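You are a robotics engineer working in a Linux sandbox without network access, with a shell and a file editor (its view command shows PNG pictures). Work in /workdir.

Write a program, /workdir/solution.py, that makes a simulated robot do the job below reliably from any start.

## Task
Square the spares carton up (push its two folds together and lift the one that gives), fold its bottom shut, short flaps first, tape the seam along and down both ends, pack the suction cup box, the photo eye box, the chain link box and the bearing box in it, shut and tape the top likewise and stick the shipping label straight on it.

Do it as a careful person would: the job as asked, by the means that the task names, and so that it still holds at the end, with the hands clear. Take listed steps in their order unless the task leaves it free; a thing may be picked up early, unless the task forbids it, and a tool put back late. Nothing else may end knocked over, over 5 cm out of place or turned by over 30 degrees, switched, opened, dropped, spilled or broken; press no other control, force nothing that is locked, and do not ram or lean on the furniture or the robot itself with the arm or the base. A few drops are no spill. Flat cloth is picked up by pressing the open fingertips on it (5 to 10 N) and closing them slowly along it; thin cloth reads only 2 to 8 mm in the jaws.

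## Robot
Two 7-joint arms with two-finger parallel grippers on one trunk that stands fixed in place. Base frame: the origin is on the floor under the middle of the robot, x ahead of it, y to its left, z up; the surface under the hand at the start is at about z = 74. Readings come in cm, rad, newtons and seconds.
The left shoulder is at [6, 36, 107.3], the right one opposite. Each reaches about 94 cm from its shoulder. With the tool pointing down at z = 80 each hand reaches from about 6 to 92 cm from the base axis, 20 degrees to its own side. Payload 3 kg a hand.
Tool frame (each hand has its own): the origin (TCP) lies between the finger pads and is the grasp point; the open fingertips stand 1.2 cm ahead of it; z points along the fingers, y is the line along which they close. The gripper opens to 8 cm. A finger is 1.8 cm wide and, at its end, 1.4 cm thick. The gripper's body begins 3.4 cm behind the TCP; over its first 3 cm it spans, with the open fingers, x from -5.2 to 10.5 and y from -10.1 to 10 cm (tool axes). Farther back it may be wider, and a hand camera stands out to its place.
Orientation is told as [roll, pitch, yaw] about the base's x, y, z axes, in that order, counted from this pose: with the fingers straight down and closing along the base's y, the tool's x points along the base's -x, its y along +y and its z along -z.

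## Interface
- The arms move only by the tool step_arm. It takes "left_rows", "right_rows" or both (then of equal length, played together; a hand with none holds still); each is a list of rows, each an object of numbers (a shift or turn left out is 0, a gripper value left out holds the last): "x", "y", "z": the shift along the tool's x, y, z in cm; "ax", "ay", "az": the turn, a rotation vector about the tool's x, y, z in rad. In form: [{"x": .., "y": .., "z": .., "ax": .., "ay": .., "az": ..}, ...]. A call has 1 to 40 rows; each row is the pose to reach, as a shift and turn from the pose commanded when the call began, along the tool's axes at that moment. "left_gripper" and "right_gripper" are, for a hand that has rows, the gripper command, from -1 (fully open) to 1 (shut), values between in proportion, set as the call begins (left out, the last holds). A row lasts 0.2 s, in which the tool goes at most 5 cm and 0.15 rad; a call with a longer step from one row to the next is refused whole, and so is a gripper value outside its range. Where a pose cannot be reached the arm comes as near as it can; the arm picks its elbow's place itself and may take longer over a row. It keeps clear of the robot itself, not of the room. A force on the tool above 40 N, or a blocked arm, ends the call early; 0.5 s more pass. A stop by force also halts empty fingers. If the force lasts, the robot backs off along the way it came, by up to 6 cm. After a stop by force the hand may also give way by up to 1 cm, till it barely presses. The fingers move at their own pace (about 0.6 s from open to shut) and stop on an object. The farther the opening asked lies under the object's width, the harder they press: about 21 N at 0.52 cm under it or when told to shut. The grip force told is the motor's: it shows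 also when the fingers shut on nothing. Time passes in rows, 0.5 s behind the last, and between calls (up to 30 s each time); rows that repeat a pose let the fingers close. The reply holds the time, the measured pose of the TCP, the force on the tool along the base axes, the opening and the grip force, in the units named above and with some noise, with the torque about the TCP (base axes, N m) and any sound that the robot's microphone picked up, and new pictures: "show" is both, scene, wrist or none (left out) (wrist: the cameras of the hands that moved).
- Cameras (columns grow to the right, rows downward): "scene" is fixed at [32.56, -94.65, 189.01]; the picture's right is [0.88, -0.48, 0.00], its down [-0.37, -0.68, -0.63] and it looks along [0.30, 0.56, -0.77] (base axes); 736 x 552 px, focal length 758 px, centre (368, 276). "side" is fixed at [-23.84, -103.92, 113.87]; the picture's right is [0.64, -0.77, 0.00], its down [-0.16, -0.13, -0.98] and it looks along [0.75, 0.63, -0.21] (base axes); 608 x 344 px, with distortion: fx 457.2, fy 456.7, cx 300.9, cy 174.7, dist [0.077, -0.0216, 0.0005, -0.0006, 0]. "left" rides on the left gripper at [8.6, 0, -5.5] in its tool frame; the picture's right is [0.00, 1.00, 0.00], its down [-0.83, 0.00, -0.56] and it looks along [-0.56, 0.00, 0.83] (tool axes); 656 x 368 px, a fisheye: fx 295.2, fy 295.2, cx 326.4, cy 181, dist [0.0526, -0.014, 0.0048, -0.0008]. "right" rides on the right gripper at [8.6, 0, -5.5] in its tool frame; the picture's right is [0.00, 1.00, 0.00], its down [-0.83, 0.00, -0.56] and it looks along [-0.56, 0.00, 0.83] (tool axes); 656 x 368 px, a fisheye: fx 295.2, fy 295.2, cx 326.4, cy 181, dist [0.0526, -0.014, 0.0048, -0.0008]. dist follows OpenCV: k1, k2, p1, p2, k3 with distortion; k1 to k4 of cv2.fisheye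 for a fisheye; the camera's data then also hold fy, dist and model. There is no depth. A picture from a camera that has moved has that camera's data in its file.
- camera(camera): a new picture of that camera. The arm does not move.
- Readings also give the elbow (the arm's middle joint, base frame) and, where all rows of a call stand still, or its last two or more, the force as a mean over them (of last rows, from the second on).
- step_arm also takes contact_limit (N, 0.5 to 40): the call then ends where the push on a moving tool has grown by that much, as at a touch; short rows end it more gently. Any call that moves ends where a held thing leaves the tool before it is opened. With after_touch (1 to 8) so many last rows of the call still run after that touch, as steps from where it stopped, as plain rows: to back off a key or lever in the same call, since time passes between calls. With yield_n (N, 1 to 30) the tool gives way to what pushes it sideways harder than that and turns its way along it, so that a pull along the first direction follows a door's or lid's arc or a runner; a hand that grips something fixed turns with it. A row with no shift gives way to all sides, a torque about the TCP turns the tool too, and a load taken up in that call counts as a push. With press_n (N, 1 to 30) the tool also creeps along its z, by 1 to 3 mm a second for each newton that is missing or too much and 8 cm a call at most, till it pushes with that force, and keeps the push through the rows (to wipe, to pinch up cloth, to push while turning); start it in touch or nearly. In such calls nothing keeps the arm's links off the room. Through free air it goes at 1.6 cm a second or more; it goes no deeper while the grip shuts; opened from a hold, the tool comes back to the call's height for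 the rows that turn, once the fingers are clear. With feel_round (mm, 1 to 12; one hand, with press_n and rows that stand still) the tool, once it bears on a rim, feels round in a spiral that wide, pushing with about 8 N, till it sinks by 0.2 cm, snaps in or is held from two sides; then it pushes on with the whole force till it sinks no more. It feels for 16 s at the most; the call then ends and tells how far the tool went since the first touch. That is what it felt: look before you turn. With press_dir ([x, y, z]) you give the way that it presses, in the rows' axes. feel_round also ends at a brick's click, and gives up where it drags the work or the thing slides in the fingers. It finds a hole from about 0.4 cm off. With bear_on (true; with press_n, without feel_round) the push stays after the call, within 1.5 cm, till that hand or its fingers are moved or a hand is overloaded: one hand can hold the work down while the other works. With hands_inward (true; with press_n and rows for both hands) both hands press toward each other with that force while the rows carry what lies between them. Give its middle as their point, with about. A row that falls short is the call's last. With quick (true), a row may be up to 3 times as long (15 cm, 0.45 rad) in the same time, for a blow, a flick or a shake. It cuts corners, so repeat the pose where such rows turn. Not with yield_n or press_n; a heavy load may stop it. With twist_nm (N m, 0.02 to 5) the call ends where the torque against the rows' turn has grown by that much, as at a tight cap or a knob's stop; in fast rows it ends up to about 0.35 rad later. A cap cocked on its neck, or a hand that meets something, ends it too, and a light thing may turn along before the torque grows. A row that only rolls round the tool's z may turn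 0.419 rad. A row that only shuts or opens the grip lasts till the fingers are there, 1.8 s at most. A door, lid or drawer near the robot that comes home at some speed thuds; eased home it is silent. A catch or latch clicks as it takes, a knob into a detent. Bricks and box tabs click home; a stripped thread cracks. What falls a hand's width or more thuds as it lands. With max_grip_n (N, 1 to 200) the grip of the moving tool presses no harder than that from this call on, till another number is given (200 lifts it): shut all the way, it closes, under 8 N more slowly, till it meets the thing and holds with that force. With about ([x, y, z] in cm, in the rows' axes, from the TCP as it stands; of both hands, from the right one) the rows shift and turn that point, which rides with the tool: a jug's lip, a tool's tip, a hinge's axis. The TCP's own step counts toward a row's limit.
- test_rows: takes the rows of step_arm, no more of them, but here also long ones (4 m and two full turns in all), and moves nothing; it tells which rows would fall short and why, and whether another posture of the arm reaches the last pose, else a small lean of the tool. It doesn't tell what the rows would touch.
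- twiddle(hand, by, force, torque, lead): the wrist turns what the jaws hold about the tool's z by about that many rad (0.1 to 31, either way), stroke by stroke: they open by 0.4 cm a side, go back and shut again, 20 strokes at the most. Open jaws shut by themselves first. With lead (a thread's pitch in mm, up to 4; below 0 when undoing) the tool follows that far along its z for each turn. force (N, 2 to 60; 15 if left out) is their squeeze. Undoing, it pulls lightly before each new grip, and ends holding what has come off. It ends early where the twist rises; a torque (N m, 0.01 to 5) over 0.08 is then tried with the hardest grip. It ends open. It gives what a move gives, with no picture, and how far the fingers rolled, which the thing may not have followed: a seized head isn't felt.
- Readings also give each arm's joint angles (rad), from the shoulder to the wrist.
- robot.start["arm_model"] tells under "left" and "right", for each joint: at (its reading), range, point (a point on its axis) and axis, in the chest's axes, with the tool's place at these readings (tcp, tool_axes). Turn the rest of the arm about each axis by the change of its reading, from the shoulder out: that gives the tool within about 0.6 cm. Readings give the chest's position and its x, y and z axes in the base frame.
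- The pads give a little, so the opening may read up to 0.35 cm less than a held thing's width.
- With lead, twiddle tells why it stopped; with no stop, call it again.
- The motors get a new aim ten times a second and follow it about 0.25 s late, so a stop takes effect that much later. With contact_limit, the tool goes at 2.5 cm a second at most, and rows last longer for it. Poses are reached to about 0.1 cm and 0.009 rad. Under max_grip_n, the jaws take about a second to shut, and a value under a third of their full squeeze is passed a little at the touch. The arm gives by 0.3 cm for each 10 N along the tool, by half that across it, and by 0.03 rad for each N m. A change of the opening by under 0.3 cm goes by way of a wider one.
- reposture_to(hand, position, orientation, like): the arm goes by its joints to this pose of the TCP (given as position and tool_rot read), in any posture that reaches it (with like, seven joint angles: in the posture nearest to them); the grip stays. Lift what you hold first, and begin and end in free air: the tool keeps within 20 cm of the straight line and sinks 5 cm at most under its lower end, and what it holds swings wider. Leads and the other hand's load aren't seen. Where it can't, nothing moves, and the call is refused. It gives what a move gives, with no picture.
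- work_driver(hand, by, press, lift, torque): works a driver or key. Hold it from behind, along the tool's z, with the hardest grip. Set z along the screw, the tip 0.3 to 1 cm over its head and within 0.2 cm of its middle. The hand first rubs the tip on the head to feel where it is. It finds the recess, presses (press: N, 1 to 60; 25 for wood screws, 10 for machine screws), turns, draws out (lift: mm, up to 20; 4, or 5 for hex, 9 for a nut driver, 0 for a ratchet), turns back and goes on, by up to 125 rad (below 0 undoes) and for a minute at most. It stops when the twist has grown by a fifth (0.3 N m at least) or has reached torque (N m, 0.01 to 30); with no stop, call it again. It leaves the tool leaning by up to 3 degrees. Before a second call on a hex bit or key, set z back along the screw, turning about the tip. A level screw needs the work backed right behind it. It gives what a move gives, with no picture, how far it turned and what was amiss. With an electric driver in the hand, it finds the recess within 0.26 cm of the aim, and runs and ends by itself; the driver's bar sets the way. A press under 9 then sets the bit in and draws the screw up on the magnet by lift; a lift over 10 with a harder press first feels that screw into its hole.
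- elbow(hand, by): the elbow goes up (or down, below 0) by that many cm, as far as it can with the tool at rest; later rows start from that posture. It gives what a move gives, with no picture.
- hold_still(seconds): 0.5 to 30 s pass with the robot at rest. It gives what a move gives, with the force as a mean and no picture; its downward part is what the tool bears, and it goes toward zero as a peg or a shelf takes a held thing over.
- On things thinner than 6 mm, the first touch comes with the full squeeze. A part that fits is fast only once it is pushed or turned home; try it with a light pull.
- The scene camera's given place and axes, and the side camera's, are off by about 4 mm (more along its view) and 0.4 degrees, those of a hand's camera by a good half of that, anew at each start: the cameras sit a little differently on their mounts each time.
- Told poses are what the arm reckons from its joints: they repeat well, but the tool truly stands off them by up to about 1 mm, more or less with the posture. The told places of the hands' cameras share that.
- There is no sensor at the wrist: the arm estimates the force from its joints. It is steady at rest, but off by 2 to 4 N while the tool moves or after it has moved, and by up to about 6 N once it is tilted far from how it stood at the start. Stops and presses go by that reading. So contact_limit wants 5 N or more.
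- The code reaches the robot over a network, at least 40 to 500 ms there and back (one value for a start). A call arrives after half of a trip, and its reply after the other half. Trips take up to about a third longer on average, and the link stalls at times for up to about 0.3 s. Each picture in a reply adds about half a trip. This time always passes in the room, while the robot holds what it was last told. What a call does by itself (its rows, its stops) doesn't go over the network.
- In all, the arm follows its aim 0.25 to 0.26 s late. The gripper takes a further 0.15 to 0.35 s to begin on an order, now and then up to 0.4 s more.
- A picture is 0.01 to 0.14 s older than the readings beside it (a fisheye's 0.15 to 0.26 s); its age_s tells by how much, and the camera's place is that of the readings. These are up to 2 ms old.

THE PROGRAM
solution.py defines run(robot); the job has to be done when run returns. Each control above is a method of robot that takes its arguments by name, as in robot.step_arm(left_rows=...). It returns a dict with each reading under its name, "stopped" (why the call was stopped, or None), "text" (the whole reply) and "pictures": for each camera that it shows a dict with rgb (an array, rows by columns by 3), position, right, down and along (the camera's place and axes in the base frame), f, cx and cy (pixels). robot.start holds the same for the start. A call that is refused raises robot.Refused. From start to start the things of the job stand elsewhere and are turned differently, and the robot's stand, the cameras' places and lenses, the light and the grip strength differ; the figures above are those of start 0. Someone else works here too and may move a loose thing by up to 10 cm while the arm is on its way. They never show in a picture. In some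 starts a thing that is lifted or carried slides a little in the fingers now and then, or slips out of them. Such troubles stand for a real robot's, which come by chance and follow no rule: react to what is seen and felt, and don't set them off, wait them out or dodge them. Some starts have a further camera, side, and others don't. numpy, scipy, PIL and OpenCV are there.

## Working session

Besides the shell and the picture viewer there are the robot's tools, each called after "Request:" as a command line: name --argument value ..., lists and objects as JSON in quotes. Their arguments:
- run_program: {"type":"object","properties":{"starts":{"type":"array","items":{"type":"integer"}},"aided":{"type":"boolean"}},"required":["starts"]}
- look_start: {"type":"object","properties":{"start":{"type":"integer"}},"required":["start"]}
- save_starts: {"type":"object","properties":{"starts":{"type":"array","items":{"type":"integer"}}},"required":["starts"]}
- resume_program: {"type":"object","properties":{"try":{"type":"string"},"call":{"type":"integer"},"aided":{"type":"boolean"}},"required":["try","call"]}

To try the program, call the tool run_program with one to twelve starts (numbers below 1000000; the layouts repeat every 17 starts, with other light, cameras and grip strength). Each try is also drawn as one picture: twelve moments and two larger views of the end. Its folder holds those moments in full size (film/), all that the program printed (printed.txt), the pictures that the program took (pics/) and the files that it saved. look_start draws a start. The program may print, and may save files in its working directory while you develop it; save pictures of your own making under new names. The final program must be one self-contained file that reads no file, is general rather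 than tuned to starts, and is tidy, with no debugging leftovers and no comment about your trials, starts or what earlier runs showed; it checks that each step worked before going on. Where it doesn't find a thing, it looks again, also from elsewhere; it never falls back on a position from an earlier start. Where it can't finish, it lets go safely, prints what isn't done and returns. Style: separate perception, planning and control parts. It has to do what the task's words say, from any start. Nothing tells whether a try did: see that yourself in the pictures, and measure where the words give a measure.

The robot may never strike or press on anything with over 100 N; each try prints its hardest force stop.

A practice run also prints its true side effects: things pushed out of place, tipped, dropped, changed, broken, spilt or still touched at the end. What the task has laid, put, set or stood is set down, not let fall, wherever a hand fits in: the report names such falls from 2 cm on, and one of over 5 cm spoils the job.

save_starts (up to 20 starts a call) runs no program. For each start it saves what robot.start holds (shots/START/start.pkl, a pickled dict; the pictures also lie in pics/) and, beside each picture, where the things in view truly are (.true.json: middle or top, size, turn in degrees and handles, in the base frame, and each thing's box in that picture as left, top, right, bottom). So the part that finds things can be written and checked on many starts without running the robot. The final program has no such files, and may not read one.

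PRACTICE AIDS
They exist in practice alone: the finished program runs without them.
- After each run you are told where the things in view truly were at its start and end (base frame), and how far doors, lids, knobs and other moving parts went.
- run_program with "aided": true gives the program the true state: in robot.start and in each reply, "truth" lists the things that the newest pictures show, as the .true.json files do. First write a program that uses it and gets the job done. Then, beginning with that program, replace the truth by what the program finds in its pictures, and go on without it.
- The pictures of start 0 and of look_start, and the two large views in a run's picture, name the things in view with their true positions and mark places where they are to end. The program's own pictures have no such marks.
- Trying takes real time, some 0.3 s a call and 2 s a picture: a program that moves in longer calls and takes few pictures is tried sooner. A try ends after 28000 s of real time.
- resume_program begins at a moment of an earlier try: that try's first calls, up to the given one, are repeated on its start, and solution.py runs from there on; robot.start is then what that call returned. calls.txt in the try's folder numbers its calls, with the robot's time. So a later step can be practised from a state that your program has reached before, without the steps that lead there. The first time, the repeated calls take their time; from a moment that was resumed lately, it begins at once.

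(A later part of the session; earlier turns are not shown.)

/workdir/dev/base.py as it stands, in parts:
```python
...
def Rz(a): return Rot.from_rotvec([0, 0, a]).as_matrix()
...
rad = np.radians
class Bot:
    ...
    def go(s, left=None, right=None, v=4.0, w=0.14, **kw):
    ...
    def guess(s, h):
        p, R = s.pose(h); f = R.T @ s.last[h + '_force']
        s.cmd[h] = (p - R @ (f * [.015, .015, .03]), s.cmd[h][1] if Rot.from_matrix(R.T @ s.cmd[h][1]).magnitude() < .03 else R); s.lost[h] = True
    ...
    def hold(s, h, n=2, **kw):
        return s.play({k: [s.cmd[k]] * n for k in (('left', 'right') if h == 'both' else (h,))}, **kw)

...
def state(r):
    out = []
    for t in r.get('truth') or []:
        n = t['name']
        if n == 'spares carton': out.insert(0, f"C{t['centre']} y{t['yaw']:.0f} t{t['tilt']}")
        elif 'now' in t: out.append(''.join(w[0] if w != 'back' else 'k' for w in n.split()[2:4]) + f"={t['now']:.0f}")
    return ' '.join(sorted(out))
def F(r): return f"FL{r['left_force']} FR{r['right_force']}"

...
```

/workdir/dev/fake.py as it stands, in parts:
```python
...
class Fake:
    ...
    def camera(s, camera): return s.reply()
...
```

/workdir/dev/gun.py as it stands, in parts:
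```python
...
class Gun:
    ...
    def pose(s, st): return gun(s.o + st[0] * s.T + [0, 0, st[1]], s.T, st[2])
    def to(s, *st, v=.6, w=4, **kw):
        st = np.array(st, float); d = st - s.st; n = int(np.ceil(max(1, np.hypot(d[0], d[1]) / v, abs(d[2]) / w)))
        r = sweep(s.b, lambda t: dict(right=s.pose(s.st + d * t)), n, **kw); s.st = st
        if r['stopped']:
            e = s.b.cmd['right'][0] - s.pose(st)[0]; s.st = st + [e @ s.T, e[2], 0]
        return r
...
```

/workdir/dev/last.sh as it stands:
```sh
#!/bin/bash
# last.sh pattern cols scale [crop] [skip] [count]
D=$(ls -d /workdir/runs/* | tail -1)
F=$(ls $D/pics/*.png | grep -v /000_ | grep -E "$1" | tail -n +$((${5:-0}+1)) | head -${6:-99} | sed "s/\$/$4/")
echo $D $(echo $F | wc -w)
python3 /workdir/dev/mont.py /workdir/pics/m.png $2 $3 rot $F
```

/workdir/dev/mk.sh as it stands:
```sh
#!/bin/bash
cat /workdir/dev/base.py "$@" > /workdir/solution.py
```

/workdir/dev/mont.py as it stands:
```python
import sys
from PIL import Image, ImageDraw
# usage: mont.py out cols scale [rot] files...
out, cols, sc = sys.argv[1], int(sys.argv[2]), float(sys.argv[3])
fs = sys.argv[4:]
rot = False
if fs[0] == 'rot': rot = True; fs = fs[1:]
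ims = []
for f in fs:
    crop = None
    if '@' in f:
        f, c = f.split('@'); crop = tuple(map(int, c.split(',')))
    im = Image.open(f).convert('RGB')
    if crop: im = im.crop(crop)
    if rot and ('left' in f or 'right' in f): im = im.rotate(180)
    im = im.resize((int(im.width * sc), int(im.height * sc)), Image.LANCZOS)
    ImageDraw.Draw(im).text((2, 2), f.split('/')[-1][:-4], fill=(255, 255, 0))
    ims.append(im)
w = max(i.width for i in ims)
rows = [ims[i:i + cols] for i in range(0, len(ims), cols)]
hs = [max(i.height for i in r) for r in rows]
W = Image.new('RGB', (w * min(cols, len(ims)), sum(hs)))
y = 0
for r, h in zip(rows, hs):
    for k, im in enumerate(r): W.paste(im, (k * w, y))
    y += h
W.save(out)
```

```bash
cd /workdir && cat > dev/e.py <<'E'
def run(robot):
    b = Bot(robot); G = Rz(rad(4)); c = np.array([86.3, -56.2, 76.9]); A = rad(59); T = Rz(A) @ [0, 1, 0]
    b.guess('left'); r = b.go(left=(b.cmd['left'][0] - [0, 0, .9], b.cmd['left'][1]), v=.3); print(F(r))
    b.go(right=(c + G @ pg + [0, 0, 8], G @ RG), right_gripper=-.3)
    b.go(right=(c + G @ pg, G @ RG), v=1.5); b.hold('right', 4, right_gripper=1)
    b.go(right=(c + G @ pg + [0, 0, 22], G @ RG), v=2)
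    g = Gun(b, T, [-18, -4.5, 0]); g.o = np.array([64.95, -14.45, 91.85]); b.go(right=g.pose(g.st), v=2, w=.1)
    def rep(tag=''): r = g.rep(tag, 'scene'); print('   ', r['left_force'], state(r))
    rep('air')
    g.to(-12.3, -4.5, 0, v=.3); rep('touch')
    g.to(-11.8, -4.5, 0, v=.3); rep()
    g.to(-11.8, -.5, 0, v=.3); rep()
    g.to(-11.9, .6, 0, v=.3); g.to(-11.2, 1.05, 0, v=.3); g.to(-9, 1.05, 0, v=.3); rep(); robot.camera(camera='left')
    g.to(-5, 1.05, -10, v=.4); rep(); robot.camera(camera='left'); robot.camera(camera='side')
E
dev/mk.sh dev/fold.py dev/gun.py dev/e.py
```

```text
(no output)
```

Request:
resume_program --try "024_start11" --call 64 --aided true

```text
start 11: the program ran to its end; ended at 230 s after 28 calls; force stops 0; side effects: spares carton back bottom is still touched; spares carton front bottom is still touched; spares gun is still touched; picture: runs/025_start11/film.png
truly, at the start (base frame, cm): spares carton middle [65.8, -13.3, 74.2], turned -81.0 degrees; suction cup box middle [63.2, 10.0, 75.8], turned 8.0 degrees; spares carton inside top [61.4, -14.0, 81.8], turned -81.0 degrees; photo eye box middle [76.2, 8.7, 75.5], turned 68.0 degrees; chain link box middle [61.4, 20.9, 75.3], turned 42.0 degrees; bearing box middle [90.1, -10.8, 75.7], turned 54.0 degrees; shipping label middle [88.7, 12.9, 81.5], turned -115.0 degrees; spares carton back bottom flap middle [59.4, -29.5, 75.1], turned to 0.0 degrees (shut 90.0, open 0.0); spares carton right bottom flap middle [60.3, -32.9, 74.4], turned to -0.0 degrees (shut 90.0, open 0.0); spares carton back wall middle [68.1, -28.1, 75.1], turned to 178.0 degrees (shut 90.0, open 0.0); spares carton right wall middle [68.7, -31.5, 74.4], turned to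 2.0 degrees (shut 90.0, open 0.0); spares carton front bottom flap middle [57.0, -14.6, 74.2], turned to 0.0 degrees (shut 90.0, open 0.0); spares carton back top flap middle [76.9, -26.7, 75.1], turned to 0.0 degrees (shut 90.0, open 0.0); spares carton right top flap middle [77.1, -30.2, 74.4], turned to -0.0 degrees (shut 90.0, open 0.0); spares carton left bottom flap middle [56.9, -11.1, 74.8], turned to 0.0 degrees (shut 90.0, open 0.0); spares carton left wall middle [65.2, -9.8, 74.8], turned to 2.0 degrees (shut 90.0, open 0.0)
truly, at the end (base frame, cm): spares carton middle [61.0, -21.0, 86.6], turned -31.0 degrees; suction cup box middle [63.2, 10.0, 75.8], turned 8.0 degrees; spares carton inside top [65.0, -14.5, 91.1], turned -31.0 degrees; photo eye box middle [76.2, 8.7, 75.5], turned 68.0 degrees; chain link box middle [61.4, 20.9, 75.3], turned 42.0 degrees; bearing box middle [90.1, -10.8, 75.7], turned 54.0 degrees; shipping label middle [88.7, 12.9, 81.5], turned -115.0 degrees; spares carton back bottom flap middle [67.0, -11.1, 91.7], turned to 90.3 degrees (shut 90.0, open 0.0); spares carton left bottom flap middle [58.6, -10.6, 91.3], turned to 90.0 degrees (shut 90.0, open 0.0); spares carton front bottom flap middle [63.0, -17.8, 91.7], turned to 90.3 degrees (shut 90.0, open 0.0); red tape gun middle [76.0, -20.4, 106.1], turned 128.0 degrees; spares carton back wall middle [68.9, -7.9, 86.6], turned to 90.1 degrees (shut 90.0, open 0.0); spares carton right bottom flap middle [71.3, -18.2, 91.3], turned to 90.0 degrees (shut 90.0, open 0.0); spares carton left wall middle [55.4, -8.7, 86.6], turned to 89.9 degrees (shut 90.0, open 0.0); spares carton right wall middle [74.6, -20.2, 86.6], turned to 89.9 degrees (shut 90.0, open 0.0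); spares carton left top flap middle [55.3, -8.6, 78.1], turned to -1.2 degrees (shut 90.0, open 0.0)
truly, parts that move: spares carton back bottom flap turns from 90 (shut) to 0 (open) degrees: 0 at the start, -1.4 to 90.3 on the way, 90.3 at the end; spares carton right bottom flap turns from 90 (shut) to 0 (open) degrees: -0 at the start, -0 to 92.4 on the way, 90 at the end; spares carton back wall turns from 90 (shut) to 0 (open) degrees: 178 at the start, 88 to 178 on the way, 90.1 at the end; spares carton right wall turns from 90 (shut) to 0 (open) degrees: 2 at the start, 2 to 92 on the way, 89.9 at the end; spares carton front bottom flap turns from 90 (shut) to 0 (open) degrees: 0 at the start, -1.5 to 90.3 on the way, 90.3 at the end; spares carton back top flap turns from 90 (shut) to 0 (open) degrees: 0 at the start, 0 to 2.5 on the way, 0.8 at the end; spares carton right top flap turns from 90 (shut) to 0 (open) degrees: -0 at the start, -0 to 0.7 on the way, 0.7 at the end; spares carton left bottom flap turns from 90 (shut) to 0 (open) degrees: 0 at the start, 0 to 92 on the way, 90 at the end
FL[-0.4, 2.7, 15.0] FR[1.3, -0.1, -1.0]
air [-18.   -4.5   0. ] F[-1.7, -0.8, -6.9] M[0.34, -0.39, 0.17] g2.21 G[85.1, -25.9, 101.5] y56.0 t94 
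    [0.6, 0.6, 12.8] C[61.0, -21.0, 86.6] y-31 t90 fb=90 ft=1 kb=90 kw=90 lb=90 lt=-1 lw=90 rb=90 rw=90
touch [-12.3  -4.5   0. ] F[-2.0, -1.9, -7.9] M[0.48, -0.43, 0.0] g2.21 G[80.3, -23.0, 101.5] y55.0 t94 
    [0.5, 0.7, 13.1] C[61.0, -21.0, 86.6] y-31 t90 fb=90 kb=90 kw=90 lb=90 lt=-1 lw=90 rb=90 rw=90
 [-11.8  -4.5   0. ] F[-2.0, -1.8, -7.9] M[0.19, -0.91, -0.34] g2.21 G[80.0, -22.9, 101.6] y39.0 t94 
    [1.1, 0.5, 13.8] C[61.0, -21.0, 86.6] y-31 t90 fb=90 kb=90 kw=90 lb=90 lt=-1 lw=90 rb=90 rw=90
 [-11.8  -0.5   0. ] F[1.5, -2.7, -6.6] M[0.13, -0.79, -0.03] g2.21 G[80.0, -22.8, 105.6] y39.0 t94 
    [-0.6, 2.1, 14.0] C[61.0, -21.0, 86.6] y-31 t90 fb=90 kb=90 kw=90 lb=90 lt=-1 lw=90 rb=90 rw=90
 [-9.  1.  0.] F[-1.0, -0.2, 1.3] M[0.5, -0.1, -0.11] g2.21 G[77.4, -21.3, 107.3] y55.0 t94 
    [1.0, 1.9, 12.8] C[61.0, -21.0, 86.6] y-31 t90 fb=90 kb=90 kw=90 lb=90 lt=-1 lw=90 rb=90 rw=90
 [ -5.   1. -10.] F[-0.4, -0.2, -0.1] M[0.26, 0.05, 0.17] g2.21 G[76.0, -20.4, 106.1] y128.0 t94 
    [-0.2, 0.5, 12.8] C[61.0, -21.0, 86.6] y-31 t90 fb=90 ft=1 kb=90 kw=90 lb=90 lt=-1 lw=90 rb=90 rw=90
```

```bash
cd /workdir; dev/last.sh 'scene|left|side' 4 0.65 "" 0 12; tail -3 $(ls -d runs/* | tail -1)/calls.txt
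```

```text
/workdir/runs/025_start11 11
90 230.0 s camera
91 230.1 s camera
92 230.2 s camera
```

View /workdir/pics/m.png

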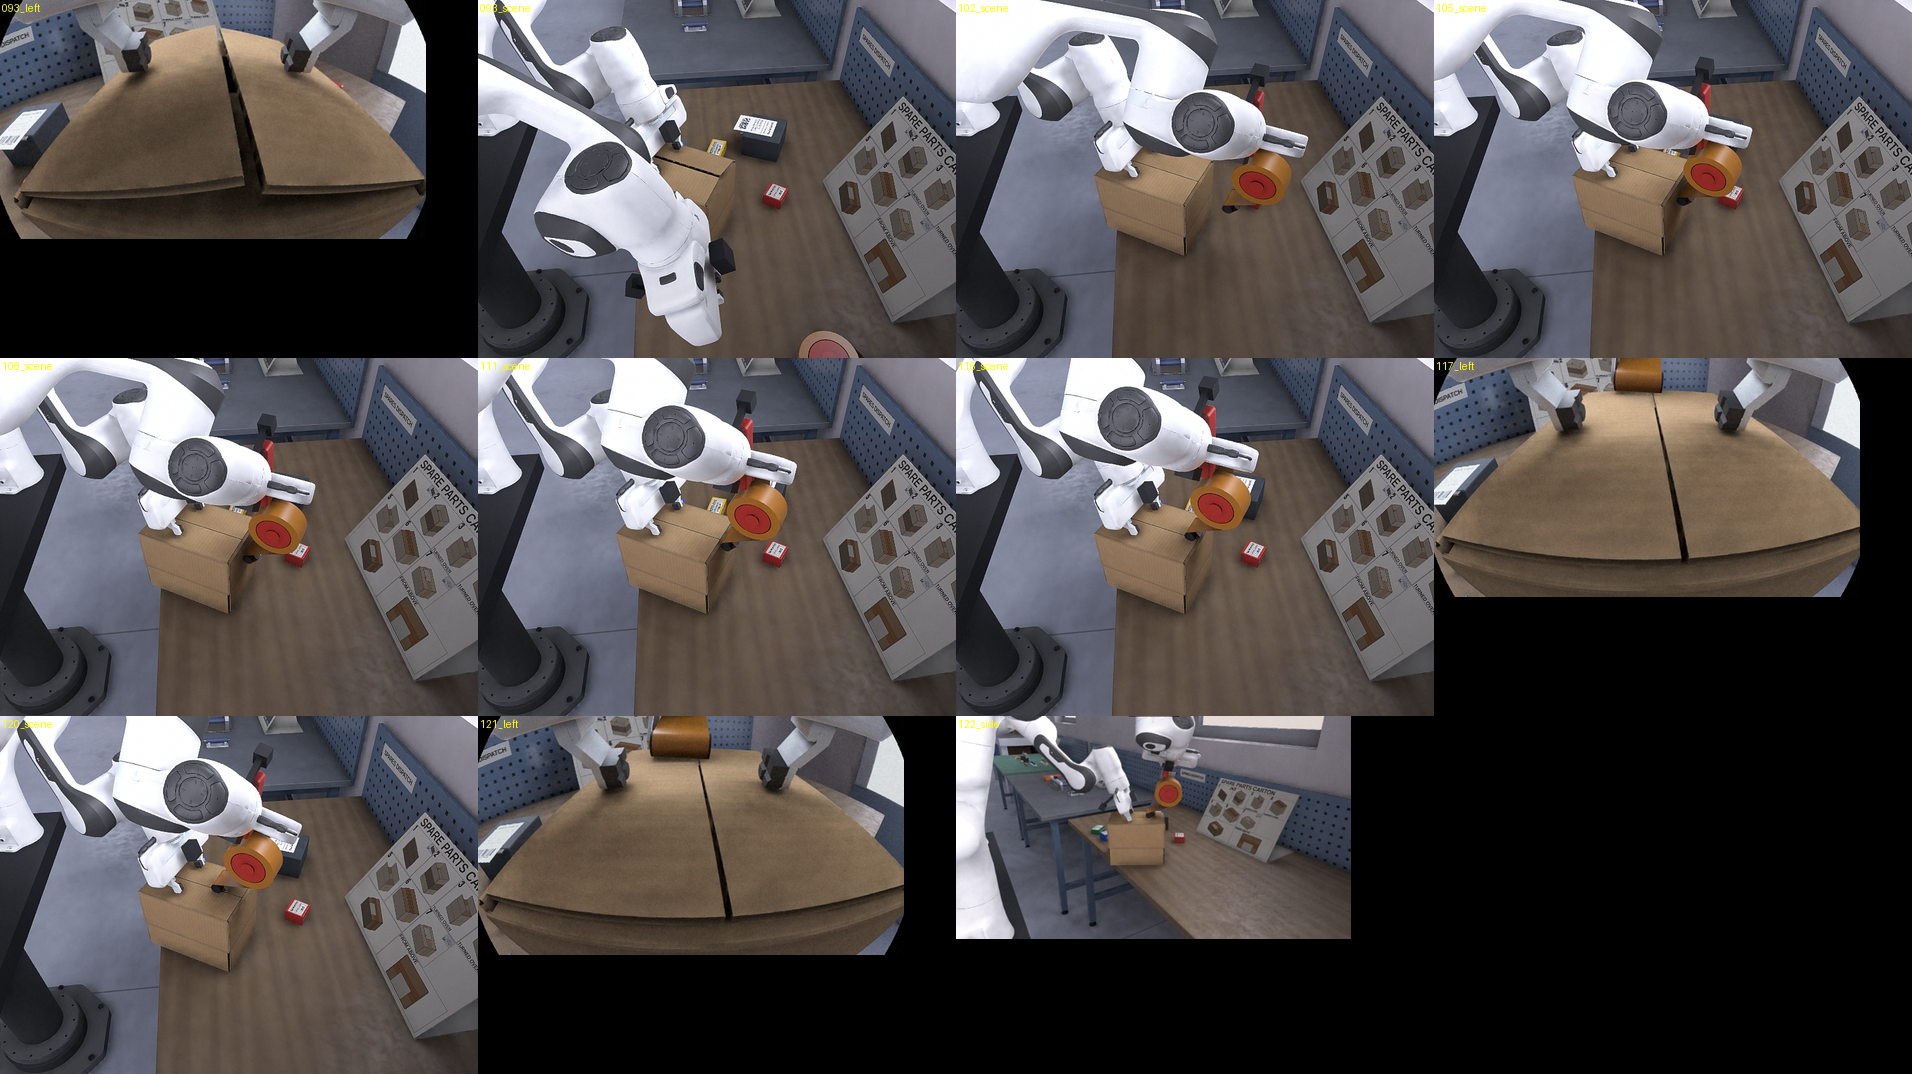

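```bash
cd /workdir && D=runs/025_start11/pics; python3 dev/mont.py pics/m.png 3 2.5 $D/102_scene.png@310,200,560,420 $D/116_scene.png@230,200,480,420 $D/120_scene.png@230,200,480,420; ls runs/004_start9/pics/*.png runs/005_start9/pics/*.png | tr '\n' ' '; python3 dev/mont.py pics/m2.png 4 0.7 $(ls runs/005_start9/pics/*left.png runs/004_start9/pics/*left.png | grep -v /000_ | head -12)
```

```text
runs/004_start9/pics/000_left.png runs/004_start9/pics/000_right.png runs/004_start9/pics/000_scene.png runs/004_start9/pics/000_side.png runs/004_start9/pics/001_right.png runs/004_start9/pics/002_right.png runs/004_start9/pics/003_right.png runs/004_start9/pics/005_right.png runs/004_start9/pics/005_scene.png runs/004_start9/pics/006_right.png runs/004_start9/pics/006_scene.png runs/004_start9/pics/007_right.png runs/004_start9/pics/007_scene.png runs/004_start9/pics/010_right.png runs/005_start9/pics/000_left.png runs/005_start9/pics/000_right.png runs/005_start9/pics/000_scene.png runs/005_start9/pics/000_side.png runs/005_start9/pics/003_right.png runs/005_start9/pics/003_scene.png runs/005_start9/pics/004_right.png runs/005_start9/pics/005_right.png runs/005_start9/pics/005_scene.png runs/005_start9/pics/006_left.png runs/005_start9/pics/007_left.png runs/005_start9/pics/008_left.png runs/005_start9/pics/010_left.png runs/005_start9/pics/011_left.png runs/005_start9/pics/012_left.png runs/005_start9/pics/014_left.png runs/005_start9/pics/015_left.png runs/005_start9/pics/017_left.png runs/005_start9/pics/017_scene.png 
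```

View /workdir/pics/m.png

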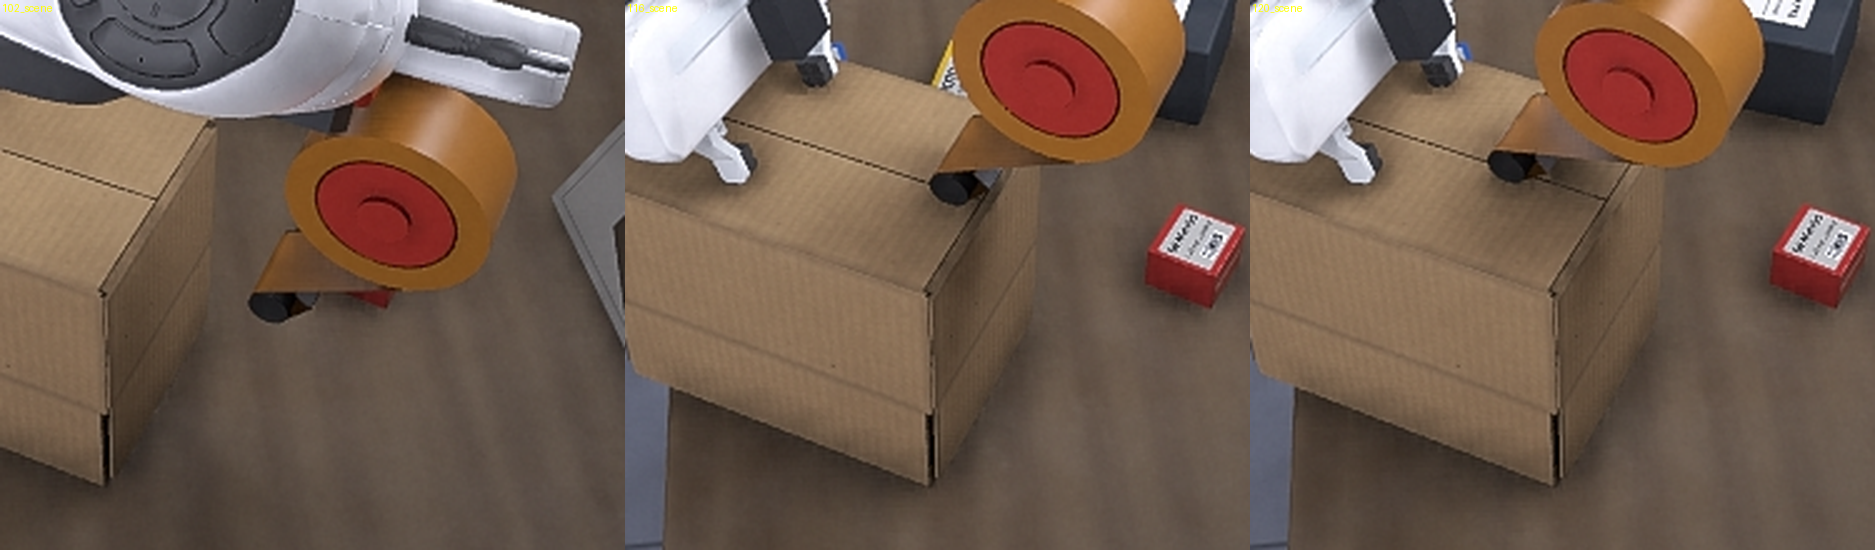

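View /workdir/pics/m2.png

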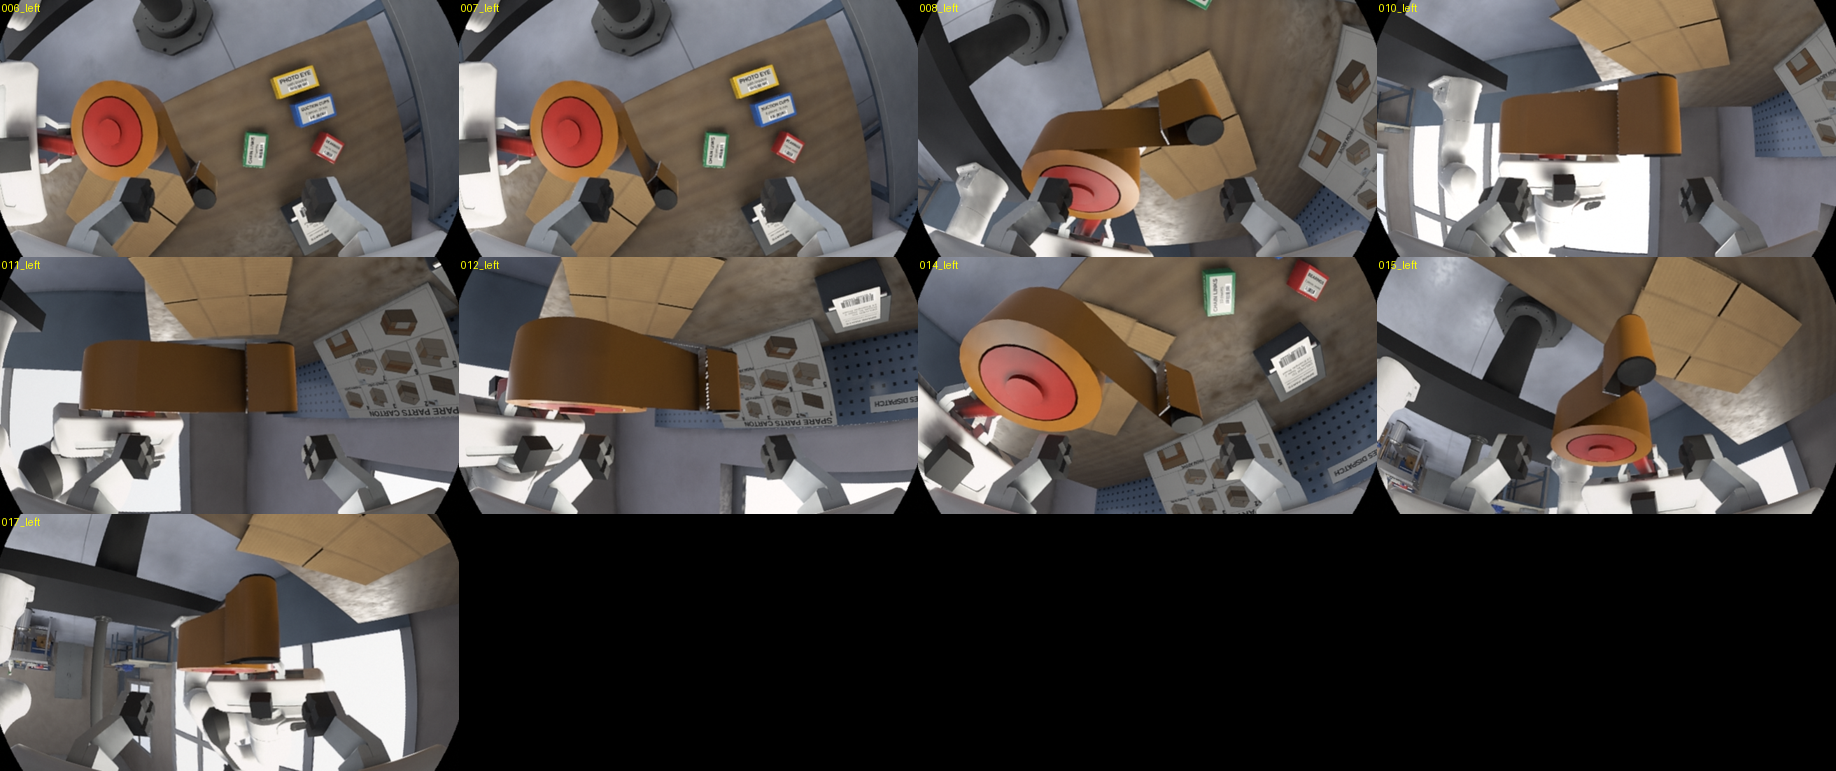

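```bash
cd /workdir && cat dev/base.py && cat dev/gun.py && cat dev/e.py
```

```text
import numpy as np, cv2, json, pickle, time
from scipy.spatial.transform import Rotation as Rot, Slerp

DOWN = np.diag([-1.0, 1.0, -1.0])

def rot_of(rpy):
    return Rot.from_euler('xyz', rpy).as_matrix() @ DOWN

def rpy_of(R):
    return Rot.from_matrix(R @ DOWN.T).as_euler('xyz')

def unit(v):
    v = np.asarray(v, float); return v / np.linalg.norm(v)

def frame(z, x):
    z = unit(z); x = np.asarray(x, float); x = unit(x - z * (x @ z))
    return np.column_stack([x, np.cross(z, x), z])

def Rz(a): return Rot.from_rotvec([0, 0, a]).as_matrix()
def Rx(a): return Rot.from_rotvec([a, 0, 0]).as_matrix()
def Ry(a): return Rot.from_rotvec([0, a, 0]).as_matrix()
rad = np.radians

class Bot:
    def __init__(s, robot):
        s.r = robot; s.last = robot.start
        if 'left_position' not in s.last: s.last = robot.hold_still(seconds=.5)
        s.cmd = {h: s.pose(h) for h in ('left', 'right')}
        s.lost = {'left': False, 'right': False}
    def pose(s, h):
        return np.array(s.last[h + '_position'], float), rot_of(s.last[h + '_tool_rot'])
    def go(s, left=None, right=None, v=4.0, w=0.14, **kw):
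        tg = {h: t for h, t in (('left', left), ('right', right)) if t is not None}
        n = 1
        for h, (p, R) in tg.items():
            p0, R0 = s.cmd[h]
            n = max(n, np.linalg.norm(np.array(p) - p0) / v, Rot.from_matrix(R0.T @ R).magnitude() / w)
        n = int(np.ceil(n))
        path = {}
        for h, (p, R) in tg.items():
            p0, R0 = s.cmd[h]; rv = Rot.from_matrix(R0.T @ R).as_rotvec()
            path[h] = [(p0 + (np.array(p) - p0) * k / n, R0 @ Rot.from_rotvec(rv * k / n).as_matrix()) for k in range(1, n + 1)]
        return s.play(path, **kw)
    def guess(s, h):
        p, R = s.pose(h); f = R.T @ s.last[h + '_force']
        s.cmd[h] = (p - R @ (f * [.015, .015, .03]), s.cmd[h][1] if Rot.from_matrix(R.T @ s.cmd[h][1]).magnitude() < .03 else R); s.lost[h] = True
    def play(s, path, **kw):
        if any(np.linalg.norm(ps[0][0] - s.cmd[h][0]) > 4.9 or Rot.from_matrix(s.cmd[h][1].T @ ps[0][1]).magnitude() > .149 for h, ps in path.items()):
            print('jump'); s.go(**{h: ps[0] for h, ps in path.items()})
        n = len(next(iter(path.values())))
        for i in range(0, n, 40):
            a = dict(kw)
            if i + 40 < n: a.pop('show', None)
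            for h, ps in path.items():
                p0, R0 = s.cmd[h]; rows = []
                for p, R in ps[i:i + 40]:
                    d = R0.T @ (p - p0); r = Rot.from_matrix(R0.T @ R).as_rotvec()
                    rows.append(dict(zip(('x', 'y', 'z', 'ax', 'ay', 'az'), map(float, np.r_[d, r]))))
                a[h + '_rows'] = rows
            s.last = s.r.step_arm(**a)
            for h, ps in path.items():
                s.cmd[h] = ps[min(i + 39, n - 1)]
                far = [s.last[k] for k in s.last if k.startswith(h) and 'reach' in k]
                if far:
                    print(s.last['clock'], h, 'REACH', far, Q(s.last, h)); s.nfar = getattr(s, 'nfar', 0) + 1
                    if s.nfar > 1: raise SystemExit
                if far or s.last['stopped'] or 'press_n' in kw or 'yield_n' in kw: s.guess(h)
                elif s.lost[h] and np.linalg.norm(s.last[h + '_force']) < 6.5:
                    s.cmd[h] = s.pose(h); s.lost[h] = False
            for k in s.last:
                if 'sound' in k or 'heard' in k: print(s.last['clock'], k, s.last[k])
            if s.last['stopped']:
                print(s.last['clock'], 'STOPPED', s.last['stopped'][:110])
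                if 'contact_limit' not in kw:
                    print(state(s.r.camera(camera='scene'))); s.r.camera(camera='side'); raise SystemExit
                break
        return s.last
    def hold(s, h, n=2, **kw):
        return s.play({k: [s.cmd[k]] * n for k in (('left', 'right') if h == 'both' else (h,))}, **kw)

CT = np.column_stack([[0, 1, 0], unit([-0.828, 0, -0.561]), unit([-0.561, 0, 0.828])])
def cam_pose(eye, target, up_hint):
    along = unit(np.array(target, float) - eye)
    right = unit(np.cross(along, up_hint)); down = np.cross(along, right)
    R = np.column_stack([right, down, along]) @ CT.T
    return np.array(eye, float) - R @ [8.6, 0, -5.5], R

def thing(r, name):
    for t in r.get('truth') or []:
        if t['name'] == name: return t

def project(cam, P):
    P = np.asarray(P, float); d = P - cam['position']
    x, y, z = d @ cam['right'], d @ cam['down'], d @ cam['along']
    k = cam.get('dist'); m = cam.get('model')
    if m == 'fisheye':
        r = np.hypot(x, y) + 1e-9; t = np.arctan2(r, z); t2 = t * t
        s = t * (1 + t2 * (k[0] + t2 * (k[1] + t2 * (k[2] + t2 * k[3])))) / r
        u, v = x * s, y * s; bad = t > 1.45
    else:
        bad = z < 1; z = np.maximum(z, 1); u, v = x / z, y / z
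        if k is not None:
            r2 = u * u + v * v; s = 1 + r2 * (k[0] + r2 * (k[1] + r2 * k[4])); bad = bad | (r2 > 1.2)
            u, v = u * s + 2 * k[2] * u * v + k[3] * (r2 + 2 * u * u), v * s + k[2] * (r2 + 2 * v * v) + 2 * k[3] * u * v
    uv = np.stack([cam['cx'] + cam['f'] * u, cam['cy'] + cam.get('fy', cam['f']) * v], -1)
    return np.where(np.asarray(bad)[..., None], -1e4, uv)

def ray(cam, uv):
    uv = np.asarray(uv, float)
    u = (uv[..., 0] - cam['cx']) / cam['f']; v = (uv[..., 1] - cam['cy']) / cam.get('fy', cam['f'])
    k = cam.get('dist'); r = np.hypot(u, v) + 1e-9
    if cam.get('model') == 'fisheye':
        t = r.copy()
        for _ in range(8): t2 = t * t; t = r / (1 + t2 * (k[0] + t2 * (k[1] + t2 * (k[2] + t2 * k[3]))))
        d = np.stack([u / r * np.sin(t), v / r * np.sin(t), np.cos(t)], -1)
    else:
        t = r.copy()
        if k is not None:
            for _ in range(8): t2 = t * t; t = r / (1 + t2 * (k[0] + t2 * (k[1] + t2 * k[4])))
        d = np.stack([u * t / r, v * t / r, np.ones_like(u)], -1); d /= np.linalg.norm(d, axis=-1, keepdims=True)
    return d @ np.array([cam['right'], cam['down'], cam['along']])

def ortho(cam, origin, ex, ey, nx, ny):
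    """pixel (i,j) shows origin + i*ex + j*ey"""
    I, J = np.meshgrid(np.arange(nx), np.arange(ny))
    uv = project(cam, np.asarray(origin) + I[..., None] * np.asarray(ex) + J[..., None] * np.asarray(ey)).astype(np.float32)
    return cv2.remap(cam['rgb'], uv[..., 0], uv[..., 1], cv2.INTER_CUBIC)

def state(r):
    out = []
    for t in r.get('truth') or []:
        n = t['name']
        if n == 'spares carton': out.insert(0, f"C{t['centre']} y{t['yaw']:.0f} t{t['tilt']}")
        elif 'now' in t: out.append(''.join(w[0] if w != 'back' else 'k' for w in n.split()[2:4]) + f"={t['now']:.0f}")
    return ' '.join(sorted(out))
def F(r): return f"FL{r['left_force']} FR{r['right_force']}"

def snap(b, cam='scene', tag=''):
    r = b.r.camera(camera=cam); print(tag, F(b.last), state(r)); return r

def sweep(b, fn, n, **kw):
    ps = [fn(k / n) for k in range(1, n + 1)]
    return b.play({h: [p[h] for p in ps] for h in ps[0]}, **kw)
def mix(a, b, t): return a + (b - a) * t
def Q(r, h): return np.round(r[h + '_joint angles'], 2).tolist()

def look(b, cams=('scene',)):
    T = {}
    for c in cams:
        for t in b.r.camera(camera=c)['truth']: T[t['name']] = t
    return dict(truth=list(T.values()))
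def tube(r):
    """standing tube: centre, yaw of long axis (pointing left, 0 = +y), wall angle"""
    t = thing(r, 'spares carton'); a = rad(t['yaw'] + 90)
    for n in ('back', 'left', 'right'):
        w = thing(r, f'spares carton {n} wall')
        if w: th = rad(180 - w['now'] if n == 'back' else w['now'])
    c = np.array(t['centre']) + Rz(a) @ [.17 + 7.5 * np.sin(th), -7.5 * np.cos(th), 0]
    return c, a, th

be=rad(37); RG=frame([np.sin(be),0,-np.cos(be)],[-1,0,0]); pg=np.array([-7.2,-1.7,0]); ROL=np.array([14.15,-5.05,0])
def gun(roller,T,p):
    p = rad(p); x=-np.array([0,0,np.cos(p)])-T*np.sin(p); G=frame(np.cross([0,0,1],T),x)
    return roller+G@(pg-ROL), G@RG
def gs(r):
    g = thing(r, 'red tape gun')
    return f"F{r['right_force']} M{r['right_moment']} g{r['right_finger_gap']} " + (f"G{g['centre']} y{g['yaw']} t{g['tilt']}" if g else '')
class Gun:
    def __init__(s, b, T, st): s.b, s.T, s.st = b, T, np.array(st, float); s.o = np.zeros(3)
    def pose(s, st): return gun(s.o + st[0] * s.T + [0, 0, st[1]], s.T, st[2])
    def to(s, *st, v=.6, w=4, **kw):
        st = np.array(st, float); d = st - s.st; n = int(np.ceil(max(1, np.hypot(d[0], d[1]) / v, abs(d[2]) / w)))
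        r = sweep(s.b, lambda t: dict(right=s.pose(s.st + d * t)), n, **kw); s.st = st
        if r['stopped']:
            e = s.b.cmd['right'][0] - s.pose(st)[0]; s.st = st + [e @ s.T, e[2], 0]
        return r
    def rep(s, tag='', cam='left'):
        r = s.b.hold('right', 2); r['truth'] = s.b.r.camera(camera=cam)['truth']; print(tag, s.st.round(1), gs(r), [t for t in r['truth'] if 'tape' in t['name'] and 'gun' not in t['name']] or ''); return r
def run(robot):
    b = Bot(robot); G = Rz(rad(4)); c = np.array([86.3, -56.2, 76.9]); A = rad(59); T = Rz(A) @ [0, 1, 0]
    b.guess('left'); r = b.go(left=(b.cmd['left'][0] - [0, 0, .9], b.cmd['left'][1]), v=.3); print(F(r))
    b.go(right=(c + G @ pg + [0, 0, 8], G @ RG), right_gripper=-.3)
    b.go(right=(c + G @ pg, G @ RG), v=1.5); b.hold('right', 4, right_gripper=1)
    b.go(right=(c + G @ pg + [0, 0, 22], G @ RG), v=2)
    g = Gun(b, T, [-18, -4.5, 0]); g.o = np.array([64.95, -14.45, 91.85]); b.go(right=g.pose(g.st), v=2, w=.1)
    def rep(tag=''): r = g.rep(tag, 'scene'); print('   ', r['left_force'], state(r))
    rep('air')
    g.to(-12.3, -4.5, 0, v=.3); rep('touch')
    g.to(-11.8, -4.5, 0, v=.3); rep()
    g.to(-11.8, -.5, 0, v=.3); rep()
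    g.to(-11.9, .6, 0, v=.3); g.to(-11.2, 1.05, 0, v=.3); g.to(-9, 1.05, 0, v=.3); rep(); robot.camera(camera='left')
    g.to(-5, 1.05, -10, v=.4); rep(); robot.camera(camera='left'); robot.camera(camera='side')
```

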